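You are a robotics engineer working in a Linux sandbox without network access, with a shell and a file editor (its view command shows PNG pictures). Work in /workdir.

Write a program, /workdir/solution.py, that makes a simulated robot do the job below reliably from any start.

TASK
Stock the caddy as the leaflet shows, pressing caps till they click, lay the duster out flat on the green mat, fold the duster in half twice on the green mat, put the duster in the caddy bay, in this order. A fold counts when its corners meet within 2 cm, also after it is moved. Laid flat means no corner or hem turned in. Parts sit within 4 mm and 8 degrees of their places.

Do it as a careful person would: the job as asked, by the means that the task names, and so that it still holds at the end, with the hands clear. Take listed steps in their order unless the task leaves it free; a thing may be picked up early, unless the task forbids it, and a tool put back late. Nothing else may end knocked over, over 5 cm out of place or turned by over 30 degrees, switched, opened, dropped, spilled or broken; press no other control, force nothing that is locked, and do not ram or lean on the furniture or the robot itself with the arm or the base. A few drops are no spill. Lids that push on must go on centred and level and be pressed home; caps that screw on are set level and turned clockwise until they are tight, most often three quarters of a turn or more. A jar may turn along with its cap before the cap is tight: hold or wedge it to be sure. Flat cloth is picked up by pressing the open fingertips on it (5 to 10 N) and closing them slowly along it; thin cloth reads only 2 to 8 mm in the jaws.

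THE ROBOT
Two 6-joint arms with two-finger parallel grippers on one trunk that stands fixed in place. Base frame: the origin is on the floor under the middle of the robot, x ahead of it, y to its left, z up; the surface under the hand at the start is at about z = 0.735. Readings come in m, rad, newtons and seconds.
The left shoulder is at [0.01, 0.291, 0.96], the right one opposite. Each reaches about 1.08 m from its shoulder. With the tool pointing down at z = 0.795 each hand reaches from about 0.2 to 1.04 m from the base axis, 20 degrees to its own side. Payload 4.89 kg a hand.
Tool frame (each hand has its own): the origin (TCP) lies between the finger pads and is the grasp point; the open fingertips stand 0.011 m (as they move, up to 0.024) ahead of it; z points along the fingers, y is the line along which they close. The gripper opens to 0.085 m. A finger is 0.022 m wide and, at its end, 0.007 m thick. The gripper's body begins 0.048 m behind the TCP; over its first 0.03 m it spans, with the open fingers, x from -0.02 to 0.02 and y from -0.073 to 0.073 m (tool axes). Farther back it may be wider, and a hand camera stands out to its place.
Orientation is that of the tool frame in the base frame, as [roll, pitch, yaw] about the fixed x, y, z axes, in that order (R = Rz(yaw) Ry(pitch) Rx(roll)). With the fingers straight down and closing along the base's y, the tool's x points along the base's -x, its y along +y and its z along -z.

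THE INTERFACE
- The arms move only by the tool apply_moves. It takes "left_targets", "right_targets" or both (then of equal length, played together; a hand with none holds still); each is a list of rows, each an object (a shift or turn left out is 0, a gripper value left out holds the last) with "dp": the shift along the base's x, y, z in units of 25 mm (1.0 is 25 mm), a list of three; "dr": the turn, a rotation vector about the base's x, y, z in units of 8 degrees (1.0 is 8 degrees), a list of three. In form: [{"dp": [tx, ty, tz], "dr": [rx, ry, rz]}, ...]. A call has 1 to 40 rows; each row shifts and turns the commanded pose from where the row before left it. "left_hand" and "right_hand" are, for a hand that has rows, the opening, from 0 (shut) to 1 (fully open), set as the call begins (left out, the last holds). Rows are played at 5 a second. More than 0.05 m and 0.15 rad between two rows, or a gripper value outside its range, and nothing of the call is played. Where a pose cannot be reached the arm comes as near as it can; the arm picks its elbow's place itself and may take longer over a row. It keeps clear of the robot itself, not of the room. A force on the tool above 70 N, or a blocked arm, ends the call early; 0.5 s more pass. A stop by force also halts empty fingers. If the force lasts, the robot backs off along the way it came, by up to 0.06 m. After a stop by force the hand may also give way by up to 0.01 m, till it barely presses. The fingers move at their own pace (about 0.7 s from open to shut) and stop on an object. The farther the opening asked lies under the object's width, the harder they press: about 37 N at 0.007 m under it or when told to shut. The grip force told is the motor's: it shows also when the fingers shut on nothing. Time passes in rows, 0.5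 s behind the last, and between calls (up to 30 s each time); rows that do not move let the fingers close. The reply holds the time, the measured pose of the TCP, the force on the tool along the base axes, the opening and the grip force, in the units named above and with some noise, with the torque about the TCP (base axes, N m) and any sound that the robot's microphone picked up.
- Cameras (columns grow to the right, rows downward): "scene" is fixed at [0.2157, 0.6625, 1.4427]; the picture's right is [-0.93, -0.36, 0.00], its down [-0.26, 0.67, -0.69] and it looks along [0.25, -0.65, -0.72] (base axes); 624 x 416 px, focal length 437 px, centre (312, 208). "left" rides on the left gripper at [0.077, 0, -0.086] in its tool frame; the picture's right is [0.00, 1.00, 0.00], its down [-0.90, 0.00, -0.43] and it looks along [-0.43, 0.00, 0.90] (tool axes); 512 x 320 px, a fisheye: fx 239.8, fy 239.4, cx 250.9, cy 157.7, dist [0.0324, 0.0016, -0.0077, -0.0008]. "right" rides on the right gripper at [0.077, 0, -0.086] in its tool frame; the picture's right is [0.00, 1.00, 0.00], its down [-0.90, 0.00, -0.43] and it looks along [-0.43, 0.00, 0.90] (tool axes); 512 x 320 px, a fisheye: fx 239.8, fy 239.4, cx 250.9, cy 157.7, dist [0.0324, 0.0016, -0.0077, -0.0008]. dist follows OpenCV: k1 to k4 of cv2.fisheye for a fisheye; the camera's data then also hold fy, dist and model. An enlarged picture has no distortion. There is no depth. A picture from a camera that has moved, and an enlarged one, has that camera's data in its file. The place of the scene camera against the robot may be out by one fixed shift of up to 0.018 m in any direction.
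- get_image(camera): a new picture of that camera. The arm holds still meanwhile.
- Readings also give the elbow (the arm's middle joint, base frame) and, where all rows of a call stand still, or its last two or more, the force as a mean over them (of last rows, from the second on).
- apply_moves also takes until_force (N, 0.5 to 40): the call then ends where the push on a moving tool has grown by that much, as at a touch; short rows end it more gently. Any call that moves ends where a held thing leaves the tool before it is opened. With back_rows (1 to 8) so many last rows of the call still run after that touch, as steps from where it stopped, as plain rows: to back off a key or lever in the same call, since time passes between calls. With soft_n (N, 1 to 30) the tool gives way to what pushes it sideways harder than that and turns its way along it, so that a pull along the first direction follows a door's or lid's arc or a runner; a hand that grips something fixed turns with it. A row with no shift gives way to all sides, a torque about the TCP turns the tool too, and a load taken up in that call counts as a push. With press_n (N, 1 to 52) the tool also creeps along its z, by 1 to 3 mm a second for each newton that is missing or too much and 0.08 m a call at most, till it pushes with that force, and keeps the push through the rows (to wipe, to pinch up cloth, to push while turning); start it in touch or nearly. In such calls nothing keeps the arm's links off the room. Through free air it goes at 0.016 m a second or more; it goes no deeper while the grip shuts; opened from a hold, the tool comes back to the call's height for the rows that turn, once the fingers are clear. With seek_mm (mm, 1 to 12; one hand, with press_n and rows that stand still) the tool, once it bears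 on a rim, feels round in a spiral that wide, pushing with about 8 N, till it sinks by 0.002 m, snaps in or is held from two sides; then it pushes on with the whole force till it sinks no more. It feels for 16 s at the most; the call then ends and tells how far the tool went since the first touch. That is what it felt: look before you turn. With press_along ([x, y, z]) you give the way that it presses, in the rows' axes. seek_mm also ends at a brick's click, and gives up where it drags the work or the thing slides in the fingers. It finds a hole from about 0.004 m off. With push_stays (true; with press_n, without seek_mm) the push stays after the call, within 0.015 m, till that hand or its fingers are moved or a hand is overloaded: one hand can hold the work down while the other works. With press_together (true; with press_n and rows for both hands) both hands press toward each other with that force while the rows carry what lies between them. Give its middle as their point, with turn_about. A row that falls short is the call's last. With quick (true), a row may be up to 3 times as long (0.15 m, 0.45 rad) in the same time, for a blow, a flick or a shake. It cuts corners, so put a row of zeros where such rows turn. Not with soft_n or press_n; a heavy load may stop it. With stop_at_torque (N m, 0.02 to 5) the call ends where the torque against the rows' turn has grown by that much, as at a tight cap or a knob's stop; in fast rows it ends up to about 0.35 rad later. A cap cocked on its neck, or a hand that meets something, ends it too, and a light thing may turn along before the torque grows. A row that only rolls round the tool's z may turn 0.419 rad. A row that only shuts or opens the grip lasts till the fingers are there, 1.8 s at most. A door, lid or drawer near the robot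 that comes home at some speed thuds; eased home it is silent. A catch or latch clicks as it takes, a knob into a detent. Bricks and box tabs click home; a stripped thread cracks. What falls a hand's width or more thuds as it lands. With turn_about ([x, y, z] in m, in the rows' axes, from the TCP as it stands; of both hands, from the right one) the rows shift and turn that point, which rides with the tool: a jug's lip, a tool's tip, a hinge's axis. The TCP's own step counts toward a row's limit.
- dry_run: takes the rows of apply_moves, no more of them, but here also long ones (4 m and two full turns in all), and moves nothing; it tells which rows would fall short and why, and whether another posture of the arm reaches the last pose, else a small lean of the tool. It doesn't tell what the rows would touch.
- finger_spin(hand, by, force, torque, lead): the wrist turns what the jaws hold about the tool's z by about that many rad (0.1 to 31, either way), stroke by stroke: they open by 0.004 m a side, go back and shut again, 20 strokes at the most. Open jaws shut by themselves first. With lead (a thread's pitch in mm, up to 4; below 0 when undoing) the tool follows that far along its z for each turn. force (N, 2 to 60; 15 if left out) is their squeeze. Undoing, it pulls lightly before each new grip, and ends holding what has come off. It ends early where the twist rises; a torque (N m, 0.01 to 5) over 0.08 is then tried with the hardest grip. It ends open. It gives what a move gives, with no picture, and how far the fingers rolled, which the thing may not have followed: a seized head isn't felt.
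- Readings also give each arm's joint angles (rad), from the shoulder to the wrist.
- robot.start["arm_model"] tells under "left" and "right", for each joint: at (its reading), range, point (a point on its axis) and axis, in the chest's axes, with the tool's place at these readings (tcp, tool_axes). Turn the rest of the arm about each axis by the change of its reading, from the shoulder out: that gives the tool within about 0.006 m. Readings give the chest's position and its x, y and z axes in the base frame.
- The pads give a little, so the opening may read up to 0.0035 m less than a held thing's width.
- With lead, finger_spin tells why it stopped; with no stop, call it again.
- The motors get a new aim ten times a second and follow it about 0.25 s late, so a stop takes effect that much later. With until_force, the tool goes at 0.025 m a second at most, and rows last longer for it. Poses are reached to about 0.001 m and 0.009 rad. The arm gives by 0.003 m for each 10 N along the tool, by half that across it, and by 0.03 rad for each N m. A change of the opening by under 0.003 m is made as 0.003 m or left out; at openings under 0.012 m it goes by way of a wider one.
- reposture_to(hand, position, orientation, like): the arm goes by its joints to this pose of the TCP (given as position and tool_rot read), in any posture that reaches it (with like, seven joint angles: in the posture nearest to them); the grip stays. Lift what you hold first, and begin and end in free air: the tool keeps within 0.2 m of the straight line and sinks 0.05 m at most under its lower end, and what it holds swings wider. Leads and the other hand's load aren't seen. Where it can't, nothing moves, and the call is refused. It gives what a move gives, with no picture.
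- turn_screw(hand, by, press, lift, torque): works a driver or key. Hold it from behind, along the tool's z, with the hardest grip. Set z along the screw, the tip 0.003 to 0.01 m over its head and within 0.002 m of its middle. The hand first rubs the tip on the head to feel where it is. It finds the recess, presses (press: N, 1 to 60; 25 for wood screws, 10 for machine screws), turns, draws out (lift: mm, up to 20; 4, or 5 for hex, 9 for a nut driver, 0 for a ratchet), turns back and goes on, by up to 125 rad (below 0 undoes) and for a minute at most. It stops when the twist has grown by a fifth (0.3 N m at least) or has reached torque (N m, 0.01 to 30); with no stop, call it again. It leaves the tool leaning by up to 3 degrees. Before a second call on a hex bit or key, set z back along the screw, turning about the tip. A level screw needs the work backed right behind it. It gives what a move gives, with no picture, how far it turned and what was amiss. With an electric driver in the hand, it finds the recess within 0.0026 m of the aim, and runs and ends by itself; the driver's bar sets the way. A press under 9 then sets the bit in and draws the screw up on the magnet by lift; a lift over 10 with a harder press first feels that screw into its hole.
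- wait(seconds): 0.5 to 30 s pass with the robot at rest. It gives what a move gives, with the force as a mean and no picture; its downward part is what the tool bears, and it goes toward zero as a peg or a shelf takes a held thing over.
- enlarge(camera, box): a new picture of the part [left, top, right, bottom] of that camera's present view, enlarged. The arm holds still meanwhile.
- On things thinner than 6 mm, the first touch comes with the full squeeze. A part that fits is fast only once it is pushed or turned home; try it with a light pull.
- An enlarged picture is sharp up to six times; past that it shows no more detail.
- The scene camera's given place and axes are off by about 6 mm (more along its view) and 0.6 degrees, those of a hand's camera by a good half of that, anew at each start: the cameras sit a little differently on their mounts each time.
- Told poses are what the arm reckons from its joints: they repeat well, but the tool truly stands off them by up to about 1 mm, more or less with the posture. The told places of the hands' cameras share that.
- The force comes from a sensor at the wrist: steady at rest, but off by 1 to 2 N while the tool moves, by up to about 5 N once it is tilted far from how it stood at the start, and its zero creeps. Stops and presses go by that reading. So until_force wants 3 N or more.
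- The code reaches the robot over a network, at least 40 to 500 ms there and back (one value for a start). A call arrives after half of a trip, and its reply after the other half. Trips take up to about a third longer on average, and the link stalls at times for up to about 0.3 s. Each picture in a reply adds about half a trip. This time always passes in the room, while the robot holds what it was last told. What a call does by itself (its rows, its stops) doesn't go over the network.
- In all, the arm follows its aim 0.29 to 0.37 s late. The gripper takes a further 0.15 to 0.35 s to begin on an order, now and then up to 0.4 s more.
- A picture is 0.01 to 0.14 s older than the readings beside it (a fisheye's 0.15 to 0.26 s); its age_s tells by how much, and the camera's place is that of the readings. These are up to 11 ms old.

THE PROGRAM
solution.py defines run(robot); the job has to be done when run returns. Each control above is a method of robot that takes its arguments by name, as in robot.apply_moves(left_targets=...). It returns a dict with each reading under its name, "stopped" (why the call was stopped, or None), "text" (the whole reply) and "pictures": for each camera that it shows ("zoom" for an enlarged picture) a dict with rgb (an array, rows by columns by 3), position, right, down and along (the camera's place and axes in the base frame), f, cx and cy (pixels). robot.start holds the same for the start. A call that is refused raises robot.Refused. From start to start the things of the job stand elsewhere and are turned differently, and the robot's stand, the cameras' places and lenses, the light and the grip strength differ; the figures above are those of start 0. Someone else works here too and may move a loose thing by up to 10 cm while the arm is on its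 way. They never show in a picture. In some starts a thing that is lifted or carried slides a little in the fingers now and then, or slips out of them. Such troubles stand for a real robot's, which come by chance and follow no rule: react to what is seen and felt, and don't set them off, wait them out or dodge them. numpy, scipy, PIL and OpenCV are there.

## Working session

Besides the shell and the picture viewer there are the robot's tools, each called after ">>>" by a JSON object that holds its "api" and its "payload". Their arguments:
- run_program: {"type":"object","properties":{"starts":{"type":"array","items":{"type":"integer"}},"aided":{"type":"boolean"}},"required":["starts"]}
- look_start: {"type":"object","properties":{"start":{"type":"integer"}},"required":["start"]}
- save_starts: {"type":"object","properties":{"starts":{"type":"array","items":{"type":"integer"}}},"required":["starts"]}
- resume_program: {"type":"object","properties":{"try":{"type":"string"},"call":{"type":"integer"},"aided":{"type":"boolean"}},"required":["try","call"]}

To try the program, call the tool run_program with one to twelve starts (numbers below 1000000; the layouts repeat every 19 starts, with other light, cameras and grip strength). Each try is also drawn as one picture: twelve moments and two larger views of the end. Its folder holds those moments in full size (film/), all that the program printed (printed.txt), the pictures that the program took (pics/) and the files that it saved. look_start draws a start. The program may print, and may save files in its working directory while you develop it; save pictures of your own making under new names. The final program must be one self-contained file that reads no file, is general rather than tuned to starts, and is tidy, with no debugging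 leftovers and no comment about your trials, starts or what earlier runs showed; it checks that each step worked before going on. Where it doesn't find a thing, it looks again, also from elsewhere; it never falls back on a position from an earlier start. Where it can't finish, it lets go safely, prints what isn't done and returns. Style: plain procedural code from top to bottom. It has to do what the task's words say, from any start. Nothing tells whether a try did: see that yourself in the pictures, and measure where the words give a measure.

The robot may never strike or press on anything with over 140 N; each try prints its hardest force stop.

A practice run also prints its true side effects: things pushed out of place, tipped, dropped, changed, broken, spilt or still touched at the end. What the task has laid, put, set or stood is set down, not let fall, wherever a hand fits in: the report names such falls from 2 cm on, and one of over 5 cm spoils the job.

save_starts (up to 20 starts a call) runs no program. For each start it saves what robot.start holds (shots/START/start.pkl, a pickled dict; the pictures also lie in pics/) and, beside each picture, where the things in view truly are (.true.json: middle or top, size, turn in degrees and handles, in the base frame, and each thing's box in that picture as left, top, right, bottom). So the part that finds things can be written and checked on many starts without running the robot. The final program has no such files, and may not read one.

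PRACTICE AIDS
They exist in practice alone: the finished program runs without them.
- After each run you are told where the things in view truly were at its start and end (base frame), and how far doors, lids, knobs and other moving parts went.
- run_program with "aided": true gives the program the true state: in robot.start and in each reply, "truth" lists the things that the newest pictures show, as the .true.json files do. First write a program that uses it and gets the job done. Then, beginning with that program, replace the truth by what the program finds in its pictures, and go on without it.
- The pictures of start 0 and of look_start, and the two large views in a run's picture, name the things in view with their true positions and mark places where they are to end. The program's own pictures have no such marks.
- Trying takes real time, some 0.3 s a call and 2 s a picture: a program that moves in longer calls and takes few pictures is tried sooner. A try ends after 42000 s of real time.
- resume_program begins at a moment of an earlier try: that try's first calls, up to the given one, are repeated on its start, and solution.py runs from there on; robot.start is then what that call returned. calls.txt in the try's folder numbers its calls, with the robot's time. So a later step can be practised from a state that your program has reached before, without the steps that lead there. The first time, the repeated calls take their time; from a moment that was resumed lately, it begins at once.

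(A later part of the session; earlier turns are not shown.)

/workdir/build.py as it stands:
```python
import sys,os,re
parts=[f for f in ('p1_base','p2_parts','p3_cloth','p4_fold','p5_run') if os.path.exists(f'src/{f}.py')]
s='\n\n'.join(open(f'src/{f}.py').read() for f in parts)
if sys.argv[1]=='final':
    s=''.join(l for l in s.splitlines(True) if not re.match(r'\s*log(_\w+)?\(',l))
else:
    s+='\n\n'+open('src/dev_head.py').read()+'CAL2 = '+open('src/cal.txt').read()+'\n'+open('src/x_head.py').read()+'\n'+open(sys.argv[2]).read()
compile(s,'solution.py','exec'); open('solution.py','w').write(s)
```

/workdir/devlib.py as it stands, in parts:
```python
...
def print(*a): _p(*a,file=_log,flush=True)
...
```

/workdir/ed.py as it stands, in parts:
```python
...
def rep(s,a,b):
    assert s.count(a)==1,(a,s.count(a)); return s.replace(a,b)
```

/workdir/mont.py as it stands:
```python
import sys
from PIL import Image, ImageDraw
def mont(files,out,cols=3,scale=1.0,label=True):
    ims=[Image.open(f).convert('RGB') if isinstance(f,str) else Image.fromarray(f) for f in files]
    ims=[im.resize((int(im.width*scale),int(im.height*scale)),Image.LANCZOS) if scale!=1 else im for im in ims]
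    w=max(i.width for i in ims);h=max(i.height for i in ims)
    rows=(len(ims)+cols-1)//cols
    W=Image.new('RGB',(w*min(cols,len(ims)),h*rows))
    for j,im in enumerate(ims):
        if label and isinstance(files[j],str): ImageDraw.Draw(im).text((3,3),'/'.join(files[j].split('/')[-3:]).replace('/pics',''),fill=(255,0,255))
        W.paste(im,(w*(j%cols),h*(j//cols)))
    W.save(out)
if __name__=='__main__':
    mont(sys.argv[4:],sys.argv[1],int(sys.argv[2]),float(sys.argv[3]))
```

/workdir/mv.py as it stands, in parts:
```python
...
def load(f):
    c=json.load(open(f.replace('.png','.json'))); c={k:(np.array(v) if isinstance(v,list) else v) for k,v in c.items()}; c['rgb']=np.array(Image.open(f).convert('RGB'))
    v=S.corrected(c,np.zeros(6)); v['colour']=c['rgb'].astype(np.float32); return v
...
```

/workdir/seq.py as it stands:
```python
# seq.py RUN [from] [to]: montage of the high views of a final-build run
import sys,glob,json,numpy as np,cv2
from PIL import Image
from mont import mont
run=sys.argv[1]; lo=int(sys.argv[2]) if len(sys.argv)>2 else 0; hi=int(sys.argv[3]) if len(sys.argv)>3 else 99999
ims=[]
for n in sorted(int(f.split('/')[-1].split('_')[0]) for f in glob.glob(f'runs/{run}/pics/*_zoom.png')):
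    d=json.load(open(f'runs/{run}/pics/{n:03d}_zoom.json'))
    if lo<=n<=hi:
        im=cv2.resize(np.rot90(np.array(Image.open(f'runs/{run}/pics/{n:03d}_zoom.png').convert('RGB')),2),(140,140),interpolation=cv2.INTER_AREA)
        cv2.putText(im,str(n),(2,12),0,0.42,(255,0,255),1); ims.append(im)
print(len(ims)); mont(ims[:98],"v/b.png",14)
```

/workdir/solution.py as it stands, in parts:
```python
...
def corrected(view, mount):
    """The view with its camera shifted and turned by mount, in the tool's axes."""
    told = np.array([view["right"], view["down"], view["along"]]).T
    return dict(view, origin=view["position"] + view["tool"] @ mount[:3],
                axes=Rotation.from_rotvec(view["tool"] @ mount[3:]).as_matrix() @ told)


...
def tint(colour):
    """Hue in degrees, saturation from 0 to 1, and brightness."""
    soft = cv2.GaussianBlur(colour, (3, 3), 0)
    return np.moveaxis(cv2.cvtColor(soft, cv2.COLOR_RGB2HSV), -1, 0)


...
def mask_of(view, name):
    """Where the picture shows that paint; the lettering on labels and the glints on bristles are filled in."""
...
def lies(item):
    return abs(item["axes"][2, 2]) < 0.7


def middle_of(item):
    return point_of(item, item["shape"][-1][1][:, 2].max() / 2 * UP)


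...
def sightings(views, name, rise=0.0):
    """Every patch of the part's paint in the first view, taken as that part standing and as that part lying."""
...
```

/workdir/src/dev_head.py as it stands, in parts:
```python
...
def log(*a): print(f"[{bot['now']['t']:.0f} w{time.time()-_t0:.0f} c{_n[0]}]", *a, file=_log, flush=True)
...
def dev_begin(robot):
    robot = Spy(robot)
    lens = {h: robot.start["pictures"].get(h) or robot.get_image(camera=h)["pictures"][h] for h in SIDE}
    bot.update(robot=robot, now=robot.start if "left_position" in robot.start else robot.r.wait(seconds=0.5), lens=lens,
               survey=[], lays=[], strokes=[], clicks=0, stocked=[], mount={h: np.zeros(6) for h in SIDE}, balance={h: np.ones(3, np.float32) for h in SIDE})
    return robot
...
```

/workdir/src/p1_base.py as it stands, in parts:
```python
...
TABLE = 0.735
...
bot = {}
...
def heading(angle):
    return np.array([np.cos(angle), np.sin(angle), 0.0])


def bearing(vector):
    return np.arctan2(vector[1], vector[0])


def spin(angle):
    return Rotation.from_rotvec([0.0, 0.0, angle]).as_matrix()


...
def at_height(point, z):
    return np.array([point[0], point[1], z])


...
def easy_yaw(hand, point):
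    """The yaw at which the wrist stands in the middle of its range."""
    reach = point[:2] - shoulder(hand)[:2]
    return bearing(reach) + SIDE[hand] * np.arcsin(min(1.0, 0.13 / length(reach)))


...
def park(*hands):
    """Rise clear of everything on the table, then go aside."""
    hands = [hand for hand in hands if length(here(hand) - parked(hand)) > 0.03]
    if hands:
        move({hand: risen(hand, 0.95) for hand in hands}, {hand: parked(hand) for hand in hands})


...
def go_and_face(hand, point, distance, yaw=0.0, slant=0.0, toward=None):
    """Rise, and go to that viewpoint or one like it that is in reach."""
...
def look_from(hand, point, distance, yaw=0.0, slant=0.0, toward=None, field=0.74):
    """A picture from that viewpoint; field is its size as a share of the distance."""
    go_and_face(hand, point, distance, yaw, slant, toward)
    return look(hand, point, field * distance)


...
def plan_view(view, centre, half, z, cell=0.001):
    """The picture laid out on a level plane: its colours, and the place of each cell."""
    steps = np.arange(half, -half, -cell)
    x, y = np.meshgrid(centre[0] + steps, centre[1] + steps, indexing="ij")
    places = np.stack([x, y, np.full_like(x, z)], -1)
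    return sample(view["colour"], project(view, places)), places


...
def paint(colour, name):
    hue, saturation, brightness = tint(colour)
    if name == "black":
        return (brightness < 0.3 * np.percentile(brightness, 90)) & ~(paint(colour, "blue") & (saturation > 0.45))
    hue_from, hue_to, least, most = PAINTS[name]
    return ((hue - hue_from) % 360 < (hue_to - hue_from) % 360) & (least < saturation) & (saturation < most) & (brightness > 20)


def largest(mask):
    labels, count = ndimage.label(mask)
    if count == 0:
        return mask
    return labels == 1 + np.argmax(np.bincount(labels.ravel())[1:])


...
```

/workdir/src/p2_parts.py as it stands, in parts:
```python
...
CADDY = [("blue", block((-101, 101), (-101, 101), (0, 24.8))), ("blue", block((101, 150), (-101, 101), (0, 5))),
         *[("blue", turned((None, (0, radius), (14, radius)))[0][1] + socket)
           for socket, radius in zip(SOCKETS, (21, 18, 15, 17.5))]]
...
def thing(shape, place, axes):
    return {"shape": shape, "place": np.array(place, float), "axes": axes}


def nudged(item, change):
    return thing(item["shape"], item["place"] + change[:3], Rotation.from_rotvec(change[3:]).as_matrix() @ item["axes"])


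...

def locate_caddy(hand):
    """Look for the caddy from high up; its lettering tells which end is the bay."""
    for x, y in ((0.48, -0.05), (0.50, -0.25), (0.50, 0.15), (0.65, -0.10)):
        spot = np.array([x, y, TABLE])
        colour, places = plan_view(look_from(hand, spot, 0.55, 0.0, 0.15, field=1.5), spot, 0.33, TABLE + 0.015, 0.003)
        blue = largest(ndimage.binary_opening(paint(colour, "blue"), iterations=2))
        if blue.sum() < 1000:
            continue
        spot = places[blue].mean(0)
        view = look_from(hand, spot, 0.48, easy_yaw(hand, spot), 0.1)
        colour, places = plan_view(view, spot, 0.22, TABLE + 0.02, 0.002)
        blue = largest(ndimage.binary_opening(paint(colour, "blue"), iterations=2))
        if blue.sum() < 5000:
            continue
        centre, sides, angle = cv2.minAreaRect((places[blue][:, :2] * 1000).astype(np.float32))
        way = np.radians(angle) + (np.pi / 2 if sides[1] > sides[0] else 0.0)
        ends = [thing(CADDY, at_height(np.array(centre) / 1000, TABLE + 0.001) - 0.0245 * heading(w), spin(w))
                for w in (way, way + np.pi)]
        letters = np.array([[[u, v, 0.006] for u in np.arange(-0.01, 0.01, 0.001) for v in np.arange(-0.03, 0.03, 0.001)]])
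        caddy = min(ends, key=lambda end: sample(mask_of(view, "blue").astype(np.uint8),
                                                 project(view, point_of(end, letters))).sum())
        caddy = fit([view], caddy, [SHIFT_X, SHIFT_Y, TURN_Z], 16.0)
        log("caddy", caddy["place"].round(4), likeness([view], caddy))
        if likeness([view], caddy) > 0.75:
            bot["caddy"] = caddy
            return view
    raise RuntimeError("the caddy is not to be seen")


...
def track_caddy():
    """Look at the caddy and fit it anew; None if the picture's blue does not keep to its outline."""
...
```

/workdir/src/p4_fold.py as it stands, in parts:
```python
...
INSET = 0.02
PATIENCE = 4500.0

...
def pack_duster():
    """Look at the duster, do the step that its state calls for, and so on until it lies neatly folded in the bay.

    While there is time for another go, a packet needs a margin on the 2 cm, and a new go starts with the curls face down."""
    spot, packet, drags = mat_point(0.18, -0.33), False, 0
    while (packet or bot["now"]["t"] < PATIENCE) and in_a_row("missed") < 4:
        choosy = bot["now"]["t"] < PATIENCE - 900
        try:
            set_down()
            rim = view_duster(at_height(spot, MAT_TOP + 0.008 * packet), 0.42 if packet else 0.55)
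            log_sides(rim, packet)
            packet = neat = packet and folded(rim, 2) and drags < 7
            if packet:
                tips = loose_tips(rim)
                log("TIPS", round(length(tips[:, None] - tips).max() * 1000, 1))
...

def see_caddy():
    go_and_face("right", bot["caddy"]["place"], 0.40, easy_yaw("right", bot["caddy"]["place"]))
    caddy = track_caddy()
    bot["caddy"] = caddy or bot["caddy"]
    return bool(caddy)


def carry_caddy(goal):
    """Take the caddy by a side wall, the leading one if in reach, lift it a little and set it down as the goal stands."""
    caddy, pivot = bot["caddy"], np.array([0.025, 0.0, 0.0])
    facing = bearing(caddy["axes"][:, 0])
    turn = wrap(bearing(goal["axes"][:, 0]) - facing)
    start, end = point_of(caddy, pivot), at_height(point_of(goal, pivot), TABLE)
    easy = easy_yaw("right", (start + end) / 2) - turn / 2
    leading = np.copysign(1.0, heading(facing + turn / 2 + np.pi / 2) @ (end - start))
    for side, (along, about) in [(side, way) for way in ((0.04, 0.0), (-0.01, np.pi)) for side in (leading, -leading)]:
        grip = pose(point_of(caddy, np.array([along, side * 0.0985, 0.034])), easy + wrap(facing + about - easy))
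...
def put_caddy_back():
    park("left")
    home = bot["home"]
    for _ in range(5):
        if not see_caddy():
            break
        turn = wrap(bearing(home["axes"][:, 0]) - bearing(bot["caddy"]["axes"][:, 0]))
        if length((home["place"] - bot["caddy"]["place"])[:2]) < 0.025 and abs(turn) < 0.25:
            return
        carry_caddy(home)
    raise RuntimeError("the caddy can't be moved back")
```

```bash
cd /workdir; cat ed.py; cat src/m_flow.py; cat src/x_head.py; cat src/dev_head.py | head -95; python3 - <<'E'
from ed import *
s=open('src/p2_parts.py').read()
s=rep(s,'''def locate_caddy(hand):
''','''def caddy_ends(view, spot):
    """The caddy as the blue outline near the spot suggests it, either way round; empty if there is too little blue."""
    colour, places = plan_view(view, spot, 0.22, TABLE + 0.02, 0.002)
    blue = largest(ndimage.binary_opening(paint(colour, "blue"), iterations=2))
    if blue.sum() < 3500:
        return []
    centre, sides, angle = cv2.minAreaRect((places[blue][:, :2] * 1000).astype(np.float32))
    way = np.radians(angle) + (np.pi / 2 if sides[1] > sides[0] else 0.0)
    return [thing(CADDY, at_height(np.array(centre) / 1000, TABLE + 0.001) - 0.0245 * heading(w), spin(w))
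            for w in (way, way + np.pi)]


def locate_caddy(hand):
''')
a=s.index('''        colour, places = plan_view(view, spot, 0.22, TABLE + 0.02, 0.002)
        blue = largest'''); b=s.index('        letters = np.array')
s=s[:a]+'''        ends = caddy_ends(view, spot)
        if not ends:
            continue
'''+s[b:]
open('src/p2_parts.py','w').write(s)
s=open('src/p4_fold.py').read()
a=s.index('def see_caddy():'); b=s.index('def carry_caddy')
s=s[:a]+'''def see_caddy():
    """Fit the caddy anew from above; if it isn't where it was thought to be, find its outline from higher up."""
    for turn in (0.0, 0.0, 0.6, -0.6):
        place, facing = bot["caddy"]["place"], bot["caddy"]["axes"][:, 0]
        yaw = easy_yaw("right", place) + turn
        go_and_face("right", place, 0.40, yaw)
        caddy = track_caddy()
        if caddy:
            bot["caddy"] = caddy
            return True
        ends = caddy_ends(look_from("right", place, 0.48, yaw, field=1.1), place)
        bot["caddy"] = max(ends, key=lambda end: end["axes"][:, 0] @ facing, default=bot["caddy"])
    return False


'''+s[b:]
s=rep(s,'''    home = bot["home"]
    for _ in range(5):''','''    home = bot["home"]
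    for _ in range(8):''')
open('src/p4_fold.py','w').write(s)
E
```

```text
def sub(s,a,b,new):
    i=s.index(a); j=s.index(b,i) if b else len(s); return s[:i]+new+s[j:]
def rep(s,a,b):
    assert s.count(a)==1,(a,s.count(a)); return s.replace(a,b)
def state():
    rim = view_duster(mat_point(0.0, 0.0), 0.55)
    frame = frame_of(rim); outs = unit(frame - frame.mean(0)); lacks = (frame * outs).sum(1) - (rim @ outs.T).max(0)
    log("LACKS", (lacks[np.argmax(outs @ np.array([[1, 1], [-1, -1], [1, -1], [-1, 1]]).T, 0)] * 1000).round())
    return rim, outs, lacks

def apply(stroke, rim, outs, lacks, least):
    for out, lack in zip(outs[lacks > least], lacks[lacks > least]):
        front = rim[rim @ out > (rim @ out).max() - 0.004]
        hand = "left" if out[1] > 0 else "right"; park(OTHER[hand])
        log("corner", hand, round(lack, 3), stroke.__name__)
        stroke(hand, at_height(front.mean(0) + 0.0017 * out, MAT_TOP), at_height(out, 0.0), lack)

def run(robot):
    try:
        robot = setup(robot)
        rim, outs, lacks = state()
        apply(wipe_out, rim, outs, lacks, lacks.max() - 1e-5)
        while time.time() - _t0 < 600:
            set_down(); rim, outs, lacks = state(); log(folded(rim, 0), curls_end_face_up())
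            bot["lays"].append(spread(rim))
        set_down(); state()
    except Exception:
        log("FAILED", traceback.format_exc()[-600:])
    raise KeyError("dev")
CAL = {18: ([0.00311, 0.00152, -0.00999, 0.00363, 0.00712, -0.0039], [0.968, 1, 1.053], [0.653, 0.187], 87.2),
       0: ([-0.00022, 0.00058, -0.00804, -2e-05, -0.00046, 0.00359], [0.983, 1, 1.019], [0.457, 0.171], 3.8),
       6: ([-0.0035, -0.00146, 0.00242, 0.00205, -0.00036, 0.00177], [0.957, 1, 1.013], [0.49, 0.339], 6.3)}
def setup(robot):
    robot = dev_begin(robot); robot.get_image(camera="scene")
    mount, balance, spot, angle = CAL2.get(startno()) or CAL[startno()]
    if isinstance(mount, list): mount, balance = {"left": mount}, {"left": balance}
    for h in mount: bot["mount"][h] = np.array(mount[h]); bot["balance"][h] = np.array(balance[h], np.float32)
    spot = at_height(spot, MAT_TOP)
    bot["mat"] = {"middle": spot, "centre": np.clip([0.52, 0.15, MAT_TOP], spot - [0.03, 0.018, 0.0], spot + [0.025, 0.0, 0.0]), "yaw": wrap(np.radians(angle), np.pi / 2)}
    t = TRUTH.get("cleaning caddy") or {"centre": spot + [-0.04, -0.44, 0], "yaw": 115}; a = np.radians(t["yaw"] + 90)
    bot["caddy"] = thing(CADDY, at_height(t["centre"], TABLE) - 0.0245 * heading(a), spin(a))
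    return robot
def side_shot(name):
    c = np.array(TRUTH["duster"]["centre"]); p = bot["robot"].get_image(camera="scene")["pictures"]["scene"]
    u, v = project(dict(p, origin=p["position"], axes=np.array([p["right"], p["down"], p["along"]]).T), c)
    u, v = np.clip(u, 110, 514), np.clip(v, 90, 326)
    log_picture(name, bot["robot"].enlarge(camera="scene", box=[float(u - 110), float(v - 90), float(u + 110), float(v + 90)])["pictures"]["zoom"]["rgb"])
def peek(spot, toward, name="peek"):
    v = look_from("left", at_height(spot, 0.75), 0.26, toward, 0.9, field=0.8); log_picture(name, v["rgb"])
def runno(): return int(os.path.basename(os.getcwd())[:3])
def spread_log(tag=""):
    k = np.array(TRUTH["duster"]["own_corners"]); d = length(k[:, None] - k[None])
    log(" SPREAD", tag, round(d.max() * 1000), [round(d[i, (i + 1) % 4] * 1000) for i in range(4)], np.round((k - k.mean(0)) * 1000).astype(int).tolist())
def offs(tag):
    bot["robot"].get_image(camera="scene"); t = TRUTH["duster"]; k = np.array(t["own_corners"]); d = length(k[:, None] - k[None])
    a = bearing(k.mean(0) - t["centre"]) - np.pi / 4
    log(" OFF", tag, round(d.max() * 1000), np.round((k - [*k.mean(0)[:2], k[:, 2].min()]) @ spin(a) * 1000).astype(int).tolist(), t["top_z"])
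import os, time, pickle, traceback
_log = open("log.txt", "a"); _t0 = time.time(); _n = [0]
def log(*a): print(f"[{bot['now']['t']:.0f} w{time.time()-_t0:.0f} c{_n[0]}]", *a, file=_log, flush=True)
def log_picture(name, colour): cv2.imwrite(f"{name}_{_n[0]:03d}.png", np.clip(colour, 0, 255).astype(np.uint8)[..., ::-1])
TAG = [""]
def log_view(view):
    d = {k: v for k, v in view.items() if k not in ("rgb", "colour")}
    d["png"] = cv2.imencode(".png", view["rgb"])[1]; d["tag"] = TAG[0]; d["truth"] = dict(TRUTH); d["now"] = {k: v for k, v in bot["now"].items() if k.startswith(("left_", "right_"))}
    d["mount"] = dict(bot["mount"]); d["balance"] = dict(bot["balance"])
    os.makedirs("views", exist_ok=True); pickle.dump(d, open(f"views/{_n[0]:03d}.pkl", "wb"))
TRUTH = {}
def log_truth(tag, hand):
    if not TRUTH: return
    if hand: bot["robot"].get_image(camera="scene")
    d = TRUTH.get("duster")
    if d:
        k = np.array(d["own_corners"])
        log(" T", tag, d["lies_open"], d["top_z"], np.round((k - (here(hand)[:3] if hand else 0)) * 1000).astype(int).tolist())
TN = {'bottle':'cleaner bottle','tube':'swab tube','brush':'dusting brush','blower':'air blower'}
def log_error(name, item):
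    t = TRUTH.get(TN.get(name, name))
    if t: log(" T err", ((middle_of(item) - t["centre"]) * 1000).round(1), t["tilt"])
def log_caddy(name):
    t = TRUTH.get("caddy bay")
    if t: log(" T caddy", ((bot["caddy"]["place"] - t["top"]) * 1000).round(1)[:2], np.degrees(wrap(bearing(bot["caddy"]["axes"][:, 0]) - np.radians(t["yaw"] + 90))).round(1))
def log_held(name, held):
    t = TRUTH.get(TN.get(name, name))
    if t: log(" T held", ((np.array(t["centre"]) - middle_of(held)) @ tool_axes(here("right")) * 1000).round(1), t["tilt"])
def log_placed(name):
    if not TRUTH: return
    bot["robot"].get_image(camera="right"); t = TRUTH.get(TN.get(name, name))
    log(" T placed", name, ((np.array(t["centre"]) - socket_point(name)) @ bot["caddy"]["axes"] * 1000).round(1), t["tilt"])
def startno(): return int(os.getcwd().split("start")[-1].split("_")[0])
class Spy:
    def __init__(s, r):
        s.r = r; s.start = r.start; s.Refused = r.Refused; s.seen(r.start)
    def seen(s, got):
        for t in got.get("truth") or []: TRUTH[t["name"]] = t
    def __getattr__(s, name):
        def call(**k):
            got = getattr(s.r, name)(**k); _n[0] += 1; s.seen(got)
            if got.get("stopped") and "as was asked" not in got["stopped"]: log("STOP", got["stopped"][:260])
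            if name == "dry_run":
                if "every row" not in got["text"]: log("DRY", got["text"][:140])
            elif name not in ("enlarge", "get_image"):
                for l in got["text"].split("\n"):
                    if not l.startswith(("t:", "left_", "right_", "chest", "stopped", "left joints allow", "right joints allow", "stops so far")): log("TXT", l[:220])
            return got
        return call
def dev_begin(robot):
    robot = Spy(robot)
    lens = {h: robot.start["pictures"].get(h) or robot.get_image(camera=h)["pictures"][h] for h in SIDE}
    bot.update(robot=robot, now=robot.start if "left_position" in robot.start else robot.r.wait(seconds=0.5), lens=lens,
               survey=[], lays=[], strokes=[], clicks=0, stocked=[], mount={h: np.zeros(6) for h in SIDE}, balance={h: np.ones(3, np.float32) for h in SIDE})
    return robot
def log_stop(attempt):
    if attempt >= bot.get("most", 99): raise RuntimeError("enough")
PEEK = [False]
def log_peek(hand, size=0.12):
    if PEEK[0]: log_picture("peek", np.rot90(look(hand, fingertips(here(hand)), size)["rgb"], 2))
def log_caddy_state():
    if not TRUTH: return
    bot["robot"].get_image(camera="right"); t = TRUTH["cleaning caddy"]
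    log(" T caddy", t["centre"], t["yaw"], t.get("tilt"), gap("right"), force("right"), bot["now"]["right_wrist_torque"])
STEPS = [0]; MINUTES = [999]
def log_stage(stage, tries):
    STEPS[0] += 1; log("STAGE", stage, tries)
    if STEPS[0] > bot.get("most", 99) or stage == 0 and time.time() - _t0 > 60 * MINUTES[0]: raise KeyError("enough")
LEV = {}
def log_lever(hands, zero):
    out = []
    for h in hands:
        w = np.array([*bot["now"][h + "_force"], *bot["now"][h + "_wrist_torque"]])
        if zero: LEV[h] = w
        else:
            w = w - LEV[h]; ax = tool_axes(here(h)); out.append((h[0], round(w[2], 1), round(1000 * (w[3:] @ ax[:, 0]) / max(w[2], 1)), round(1000 * (here(h)[2] - 0.7594), 1), round(length(here(h)[4:]), 1)))
    if out: log("lever", out)
def log_sides(rim, packet):
    if not packet: return
    log_offs("packet")
def log_offs(tag):
    if TRUTH: offs(tag)
def log_side():
    if not PEEK[0]: return
    p = bot.setdefault("scene", None) or bot["robot"].get_image(camera="scene")["pictures"]["scene"]; bot["scene"] = p
    u, v = project(dict(p, origin=p["position"], axes=np.array([p["right"], p["down"], p["along"]]).T), mat_point(0.03, -0.03, 0.79))
    log_picture("scene", bot["robot"].enlarge(camera="scene", box=[float(u - 65), float(v - 65), float(u + 65), float(v + 65)])["pictures"]["zoom"]["rgb"])
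def force(hand):
    return np.array(bot["now"][hand + "_force"])
```

```bash
cd /workdir; cat > src/m_see.py <<'E'
def run(robot):
    try:
        robot = dev_begin(robot)
        park("left", "right"); locate_caddy("right"); true = bot["caddy"]
        for change in ([0.04, -0.03, 0, 0, 0, 0.35],):
            bot["caddy"] = nudged(true, np.array(change))
            log("SEEN", see_caddy(), ((bot["caddy"]["place"] - true["place"]) * 1000).round(1), bearing(bot["caddy"]["axes"][:, 0]) - bearing(true["axes"][:, 0]))
    except Exception:
        log("FAILED", traceback.format_exc()[-600:])
    raise KeyError("dev")
E
python3 build.py dev src/m_see.py; head -3 runs/102_start224/calls.txt
```

```text
1 3.1 s apply_moves
2 3.3 s dry_run
3 7.6 s apply_moves
```

>>> {"api": "resume_program", "payload": {"try": "102_start224", "call": 1}}

```text
start 224: the program crashed; ended at 24 s after 22 calls; force stops 0; side effects: none; picture: runs/103_start224/film.png
truly, at the start (base frame, m): cleaning caddy middle [0.554, -0.035, 0.749], turned 65.0 degrees; cleaner bottle middle [0.503, -0.372, 0.779], turned 90.0 degrees; swab tube middle [0.669, -0.415, 0.77], turned 64.0 degrees; dusting brush middle [0.461, -0.317, 0.775], turned 146.0 degrees; air blower middle [0.444, -0.248, 0.787], turned -83.0 degrees; bottle cap middle [0.675, -0.221, 0.747], turned -176.0 degrees; tube cap middle [0.771, -0.16, 0.745], turned 12.0 degrees; brush cap middle [0.562, -0.463, 0.749], turned 28.0 degrees; duster middle [0.839, -0.075, 0.754], its own corners [[0.751, -0.135, 0.741], [0.757, -0.052, 0.742], [0.9, -0.083, 0.756], [0.885, -0.158, 0.736]], 20% lying open; green mat top [0.58, 0.242, 0.737], turned -84.0 degrees; caddy bay top [0.576, -0.045, 0.742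], turned 65.0 degrees; leaflet middle [0.921, 0.24, 0.868], turned -84.0 degrees; short antenna middle [0.78, -0.419, 0.784], turned 96.0 degrees; radio housing middle [0.718, -0.497, 0.795], turned -84.0 degrees; channel knob middle [0.613, -0.458, 0.745], turned 96.0 degrees; antenna holder middle [0.78, -0.419, 0.747], turned -84.0 degrees
truly, at the end (base frame, m): cleaning caddy middle [0.554, -0.035, 0.749], turned 65.0 degrees; cleaner bottle middle [0.503, -0.372, 0.779], turned 90.0 degrees; swab tube middle [0.669, -0.415, 0.77], turned 64.0 degrees; dusting brush middle [0.461, -0.317, 0.775], turned 146.0 degrees; air blower middle [0.444, -0.248, 0.787], turned -83.0 degrees; bottle cap middle [0.675, -0.221, 0.747], turned -176.0 degrees; tube cap middle [0.771, -0.16, 0.745], turned 12.0 degrees; brush cap middle [0.562, -0.463, 0.749], turned 28.0 degrees; duster middle [0.839, -0.075, 0.754], its own corners [[0.751, -0.135, 0.741], [0.757, -0.052, 0.742], [0.9, -0.083, 0.756], [0.885, -0.158, 0.736]], 20% lying open; green mat top [0.58, 0.242, 0.737], turned -84.0 degrees; caddy bay top [0.576, -0.045, 0.742], turned 65.0 degrees; red tape gun middle [0.514, 0.551, 0.764], turned 16.0 degrees; spares carton right wall middle [0.476, 0.764, 0.74], turned to 2.0 degrees (shut 90.0, open 0.0); spares carton right bottom flap middle [0.386, 0.754, 0.74], turned to -0.0 degrees (shut 90.0, open 0.0); spares carton back wall middle [0.472, 0.799, 0.747], turned to 178.0 degrees (shut 90.0, open 0.0); spares carton back bottom flap middle [0.378, 0.788, 0.747], turned to 0.0 degrees (shut 90.0, open 0.0)
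truly, parts that move: spares carton right wall turns from 90 (shut) to 0 (open) degrees: 2 at the start, 2 to 2 on the way, 2 at the end; spares carton back wall turns from 90 (shut) to 0 (open) degrees: 178 at the start, 178 to 178 on the way, 178 at the end; spares carton back bottom flap turns from 90 (shut) to 0 (open) degrees: 0 at the start, 0 to 0 on the way, 0 at the end; spares carton back top flap turns from 90 (shut) to 0 (open) degrees: 0 at the start, 0 to 0 on the way, 0 at the end; spares carton right bottom flap turns from 90 (shut) to 0 (open) degrees: -0 at the start, -0 to -0 on the way, -0 at the end
Traceback (most recent call last):
  File "solution.py", line 2123, in run
    raise KeyError("dev")
KeyError: 'dev'
```

```bash
cd /workdir; cat runs/103_start224/log.txt; python3 build.py final; nproc; for d in runs/102_start*; do python3 - $d <<'E'
import sys,os,glob,time
d=sys.argv[1]; fs=sorted(glob.glob(d+'/pics/*.png'),key=lambda f:int(os.path.basename(f).split('_')[0]))
print(d, open(d+'/calls.txt').read().splitlines()[-1], round((os.path.getmtime(fs[-1])-os.path.getmtime(fs[0]))/60),'min', time.strftime('%H:%M',time.gmtime(os.path.getmtime(d+'/calls.txt'))), repr(open(d+'/printed.txt').read()[:200]))
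E
done; sed -n 206p runs/093_start139/calls.txt; tail -5 runs/093_start139/log.txt | cut -c1-150; grep -n " c20[0-9]\]" runs/093_start139/log.txt | head -3 | cut -c1-120; cat src/m_smooth.py
```

```text
[12 w11 c10] caddy [ 0.5796 -0.0408  0.736 ] 0.9842381786339754
[16 w15 c14] track [-4.4  3.4  0. ] 6.0 0.217 0.057
[23 w24 c22] track [-3.4  1.1  0. ] 3.6 0.0 0.06
[23 w24 c22] SEEN True [-0.7 -0.4  0. ] -0.0001273142791440307
2
runs/102_start213 1272 2066.7 s apply_moves 0 min 00:00 "not done: put the caddy back; check the caddy - the caddy can't be moved back\n"
runs/102_start214 1067 1878.9 s apply_moves 0 min 00:00 ''
runs/102_start215 1724 3406.9 s apply_moves 0 min 00:00 ''
runs/102_start217 697 1113.2 s apply_moves 0 min 00:00 ''
runs/102_start218 633 976.3 s apply_moves 0 min 00:00 ''
runs/102_start219 731 1143.2 s apply_moves 0 min 00:00 ''
runs/102_start220 689 1149.3 s apply_moves 0 min 00:00 ''
runs/102_start221 1811 3647.3 s apply_moves 0 min 00:00 ''
runs/102_start222 914 1458.2 s apply_moves 0 min 00:00 ''
runs/102_start223 1106 1952.3 s apply_moves 0 min 00:00 ''
runs/102_start224 1857 3596.7 s apply_moves 0 min 00:00 "not done: put the caddy back; check the caddy - the caddy can't be moved back\n"
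runs/102_start225 2289 3677.6 s apply_moves 0 min 00:00 "trying again: the bottle cap can't be picked up\n"
206 325.3 s enlarge
[521 w1807 c320]  OFF packet 16 [[-5, 3, 2], [-2, 3, 0], [-1, 0, 13], [8, -6, 1]] 0.766
[521 w1807 c320] folded? 2 share 0.25 [-2. -0.  5.  6.] [ 1.  3.  3. 13.] -2 9
[530 w1819 c325] TIPS 16.2
[530 w1819 c325] DONE
[530 w1819 c325]  SPREAD  16 [4, 13, 16, 16] [[-6, 0, -2], [-3, 1, -4], [-1, -1, 9], [10, -1, -3]]
50:[325 w1079 c206]  T view 0.99 0.754 [[655, 463, 738], [674, 179, 754], [389, 149, 738], [371, 443, 742]]
51:[325 w1079 c206] STAGE 0 0
52:[325 w1079 c206] folded? 0 share 0.98 [-5. -2. -2. -0.] [3. 4. 4. 7.] -5 5
def run(robot):
    try:
        robot = dev_begin(robot); MINUTES[0] = 58
        look_around(); clear_mat()
        pack_duster(); log("DONE"); spread_log()
    except KeyError as e:
        log("ENOUGH", repr(e))
    except Exception:
        log("FAILED", traceback.format_exc()[-600:])
```

```bash
cd /workdir; head -12 runs/093_start139/log.txt | cut -c1-160; python3 - <<'E'
from ed import *
s=open('src/p4_fold.py').read()
s=rep(s,'PATIENCE = 4500.0','PATIENCE = 8000.0')
s=rep(s,'PATIENCE - 900','PATIENCE - 2000')
open('src/p4_fold.py','w').write(s)
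E
python3 build.py final; cp solution.py old/final_104.py; diff old/final_102.py solution.py; python3 seq.py 102_start225 60 520; python3 -c "
import json,glob
for s in (139,6,25,44):
    for f in glob.glob(f'shots/{s}/pics/*scene.true.json'):
        d=json.load(open(f)); d=d if isinstance(d,list) else d.get('things',d)
        print(s,[(t['centre'],t['yaw']) for t in d if t['name']=='cleaning caddy'])
"
```

```text
[12 w16 c9] caddy [ 0.4541 -0.0043  0.736 ] 0.9607508532423208
[28 w32 c25] calibrated left [ 0.9 -3.2 -5.3 -0.1  2.4  2.  -4.4 -0.6 -0.   6.2 10.2 -4.2] 0.48
[33 w37 c29] mat [0.484 0.338 0.737] [415. 397.] 6.2
[43 w48 c38] caddy [ 0.4549 -0.001   0.736 ] 0.8873949579831932
[58 w64 c54] calibrated right [  1.    2.3 -10.9   3.6   6.7  -0.2  -5.1  -4.   -0.    5.5   8.2  -2.5] 0.48
[64 w69 c58] track [-0.3  0.2  0. ] 0.3 0.0 0.074
[64 w69 c59] DRY right hand would fall short: row 9 (row 9: joint 6 at its end (1 is at the shoulder); short by 0.033 m and 0.349 rad; another posture of the
[70 w73 c62] wall -1.0 0.04 2.0 [-0.0001 -0.0002  0.0004] [-0.4 -0.2  0.3]
[71 w75 c63] wall gap 0.0041 [ 0.8 -0.1  0.1] [-0.02, -0.17, 0.02]
[73 w78 c65]  T caddy [0.45, 0.02, 0.76] 1.0 5 0.0049 [-0.6 -0.4 -4.7] [0.13, -0.48, -0.01]
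[85 w99 c68]  T caddy [0.456, -0.107, 0.758] 116.0 7 0.0051 [-0.6  0.1 -3.9] [0.3, 0.13, -0.01]
[100 w116 c76] track [-0.4 -0.2  0. ] 0.7 0.0 0.071
562a563,574
> def caddy_ends(view, spot):
>     """The caddy as the blue outline near the spot suggests it, either way round; empty if there is too little blue."""
>     colour, places = plan_view(view, spot, 0.22, TABLE + 0.02, 0.002)
>     blue = largest(ndimage.binary_opening(paint(colour, "blue"), iterations=2))
>     if blue.sum() < 3500:
>         return []
>     centre, sides, angle = cv2.minAreaRect((places[blue][:, :2] * 1000).astype(np.float32))
>     way = np.radians(angle) + (np.pi / 2 if sides[1] > sides[0] else 0.0)
>     return [thing(CADDY, at_height(np.array(centre) / 1000, TABLE + 0.001) - 0.0245 * heading(w), spin(w))
>             for w in (way, way + np.pi)]
> 
> 
573,575c585,586
<         colour, places = plan_view(view, spot, 0.22, TABLE + 0.02, 0.002)
<         blue = largest(ndimage.binary_opening(paint(colour, "blue"), iterations=2))
<         if blue.sum() < 5000:
---
>         ends = caddy_ends(view, spot)
>         if not ends:
577,580d587
<         centre, sides, angle = cv2.minAreaRect((places[blue][:, :2] * 1000).astype(np.float32))
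<         way = np.radians(angle) + (np.pi / 2 if sides[1] > sides[0] else 0.0)
<         ends = [thing(CADDY, at_height(np.array(centre) / 1000, TABLE + 0.001) - 0.0245 * heading(w), spin(w))
<                 for w in (way, way + np.pi)]
1565c1572
< PATIENCE = 4500.0
---
> PATIENCE = 8000.0
1765c1772
<         choosy = bot["now"]["t"] < PATIENCE - 900
---
>         choosy = bot["now"]["t"] < PATIENCE - 2000
1794,1797c1801,1812
<     go_and_face("right", bot["caddy"]["place"], 0.40, easy_yaw("right", bot["caddy"]["place"]))
<     caddy = track_caddy()
<     bot["caddy"] = caddy or bot["caddy"]
<     return bool(caddy)
---
>     """Fit the caddy anew from above; if it isn't where it was thought to be, find its outline from higher up."""
>     for turn in (0.0, 0.0, 0.6, -0.6):
>         place, facing = bot["caddy"]["place"], bot["caddy"]["axes"][:, 0]
>         yaw = easy_yaw("right", place) + turn
>         go_and_face("right", place, 0.40, yaw)
>         caddy = track_caddy()
>         if caddy:
>             bot["caddy"] = caddy
>             return True
>         ends = caddy_ends(look_from("right", place, 0.48, yaw, field=1.1), place)
>         bot["caddy"] = max(ends, key=lambda end: end["axes"][:, 0] @ facing, default=bot["caddy"])
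>     return False
1849c1864
<     for _ in range(5):
---
>     for _ in range(8):
79
6 [([0.45, 0.02, 0.749], 1.0)]
```

View /workdir/v/b.png

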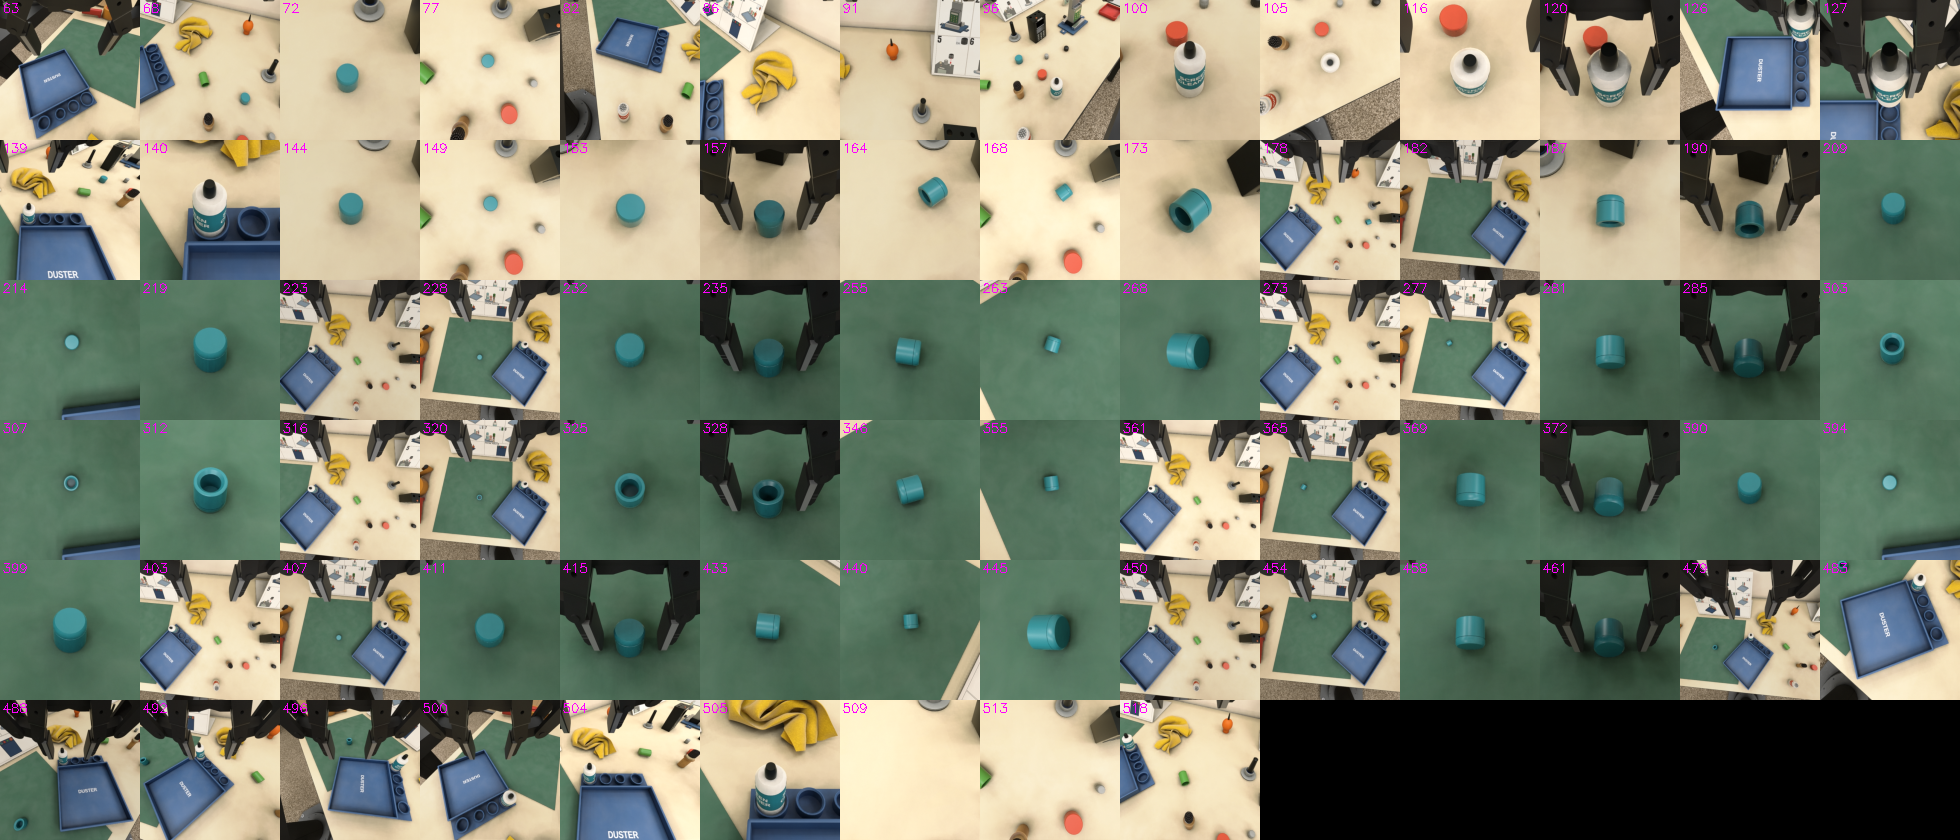

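```bash
cd /workdir; cat > t225.py <<'E'
import json,numpy as np,cv2,time,sys
from PIL import Image
from mont import mont
G={}; exec(open('solution.py').read(),G); globals().update({k:v for k,v in G.items() if not k.startswith('__')})
R='102_start225'
def pic(run,n,size,bal=1):
    d=json.load(open(f'runs/{run}/pics/{n:03d}_zoom.json')); rgb=np.array(Image.open(f'runs/{run}/pics/{n:03d}_zoom.png').convert('RGB'))
    d={k:np.array(v) if isinstance(v,list) else v for k,v in d.items()}
    return corrected(dict(d,rgb=rgb,colour=rgb.astype(np.float32)*bal,tool=np.eye(3),size=size),np.zeros(6))
c=pic(R,63,.35); blue=np.median(c['colour'][mask_of(c,'blue')],axis=0); bal=(np.array([0.737, 1.0, 1.328]) * blue[1] / blue).astype(np.float32); print(bal)
bot['caddy']=thing(CADDY,[0,0,0],np.eye(3)); ims=[]
for a,b in ((144,149),(209,214),(303,307),(390,394),(255,263)):
    vs=[pic(R,a,.15,bal),pic(R,b,.244,bal)]
    print(a,[(lies(i),round(i['likeness'],2),middle_of(i).round(3)) for i in sightings(vs,'bottle cap')],[(lies(i),round(i['likeness'],2)) for i in sightings(vs,'bottle cap',0.002)])
    for v in vs:
        h,s,_=tint(v['colour']); print('   bg hue',np.percentile(h[:100],[50,95,99.9]).round(),'sat',np.percentile(s[:100],[50,99]).round(2),'mask hue',np.percentile(h[mask_of(v,'teal')],[2,10,50,90]).round())
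        m=v['rgb'].copy(); k=mask_of(v,'teal'); m[k]=m[k]//2+(120,0,120); ims.append(m[106:406,106:406])
mont(ims,'v/b.png',5)
E
timeout 100 python3 t225.py
```

```text
[0.9488875 1.        1.0132148]
144 [(np.False_, np.float64(0.95), array([ 0.491, -0.422,  0.747])), (np.True_, np.float64(0.82), array([ 0.49 , -0.423,  0.748]))] [(np.False_, np.float64(0.94)), (np.True_, np.float64(0.82))]
   bg hue [52. 56. 57.] sat [0.17 0.2 ] mask hue [163. 170. 185. 185.]
   bg hue [48. 58. 60.] sat [0.18 0.62] mask hue [170. 180. 186. 187.]
209 [(np.False_, np.float64(0.85), array([0.511, 0.176, 0.747])), (np.True_, np.float64(0.89), array([0.511, 0.175, 0.748]))] [(np.False_, np.float64(0.86)), (np.True_, np.float64(0.89))]
   bg hue [144. 146. 147.] sat [0.31 0.33] mask hue [165. 177. 184. 185.]
   bg hue [146. 214. 215.] sat [0.31 0.52] mask hue [162. 169. 186. 187.]
303 [(np.False_, np.float64(0.73), array([0.51 , 0.176, 0.747])), (np.True_, np.float64(0.76), array([0.51 , 0.176, 0.748]))] [(np.False_, np.float64(0.75)), (np.True_, np.float64(0.79))]
   bg hue [144. 146. 147.] sat [0.31 0.33] mask hue [164. 176. 184. 187.]
   bg hue [146. 214. 215.] sat [0.31 0.52] mask hue [161. 168. 185. 190.]
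390 [(np.False_, np.float64(0.85), array([0.508, 0.179, 0.747])), (np.True_, np.float64(0.88), array([0.508, 0.178, 0.748]))] [(np.False_, np.float64(0.86)), (np.True_, np.float64(0.89))]
   bg hue [144. 146. 147.] sat [0.31 0.33] mask hue [165. 177. 184. 185.]
   bg hue [146. 214. 215.] sat [0.31 0.52] mask hue [162. 169. 186. 187.]
255 [(np.False_, np.float64(0.74), array([0.594, 0.237, 0.747])), (np.True_, np.float64(0.81), array([0.594, 0.236, 0.748]))] [(np.False_, np.float64(0.74)), (np.True_, np.float64(0.8))]
   bg hue [144. 146. 147.] sat [0.32 0.35] mask hue [164. 177. 184. 186.]
   bg hue [145. 147. 149.] sat [0.3  0.32] mask hue [163. 172. 184. 186.]
```

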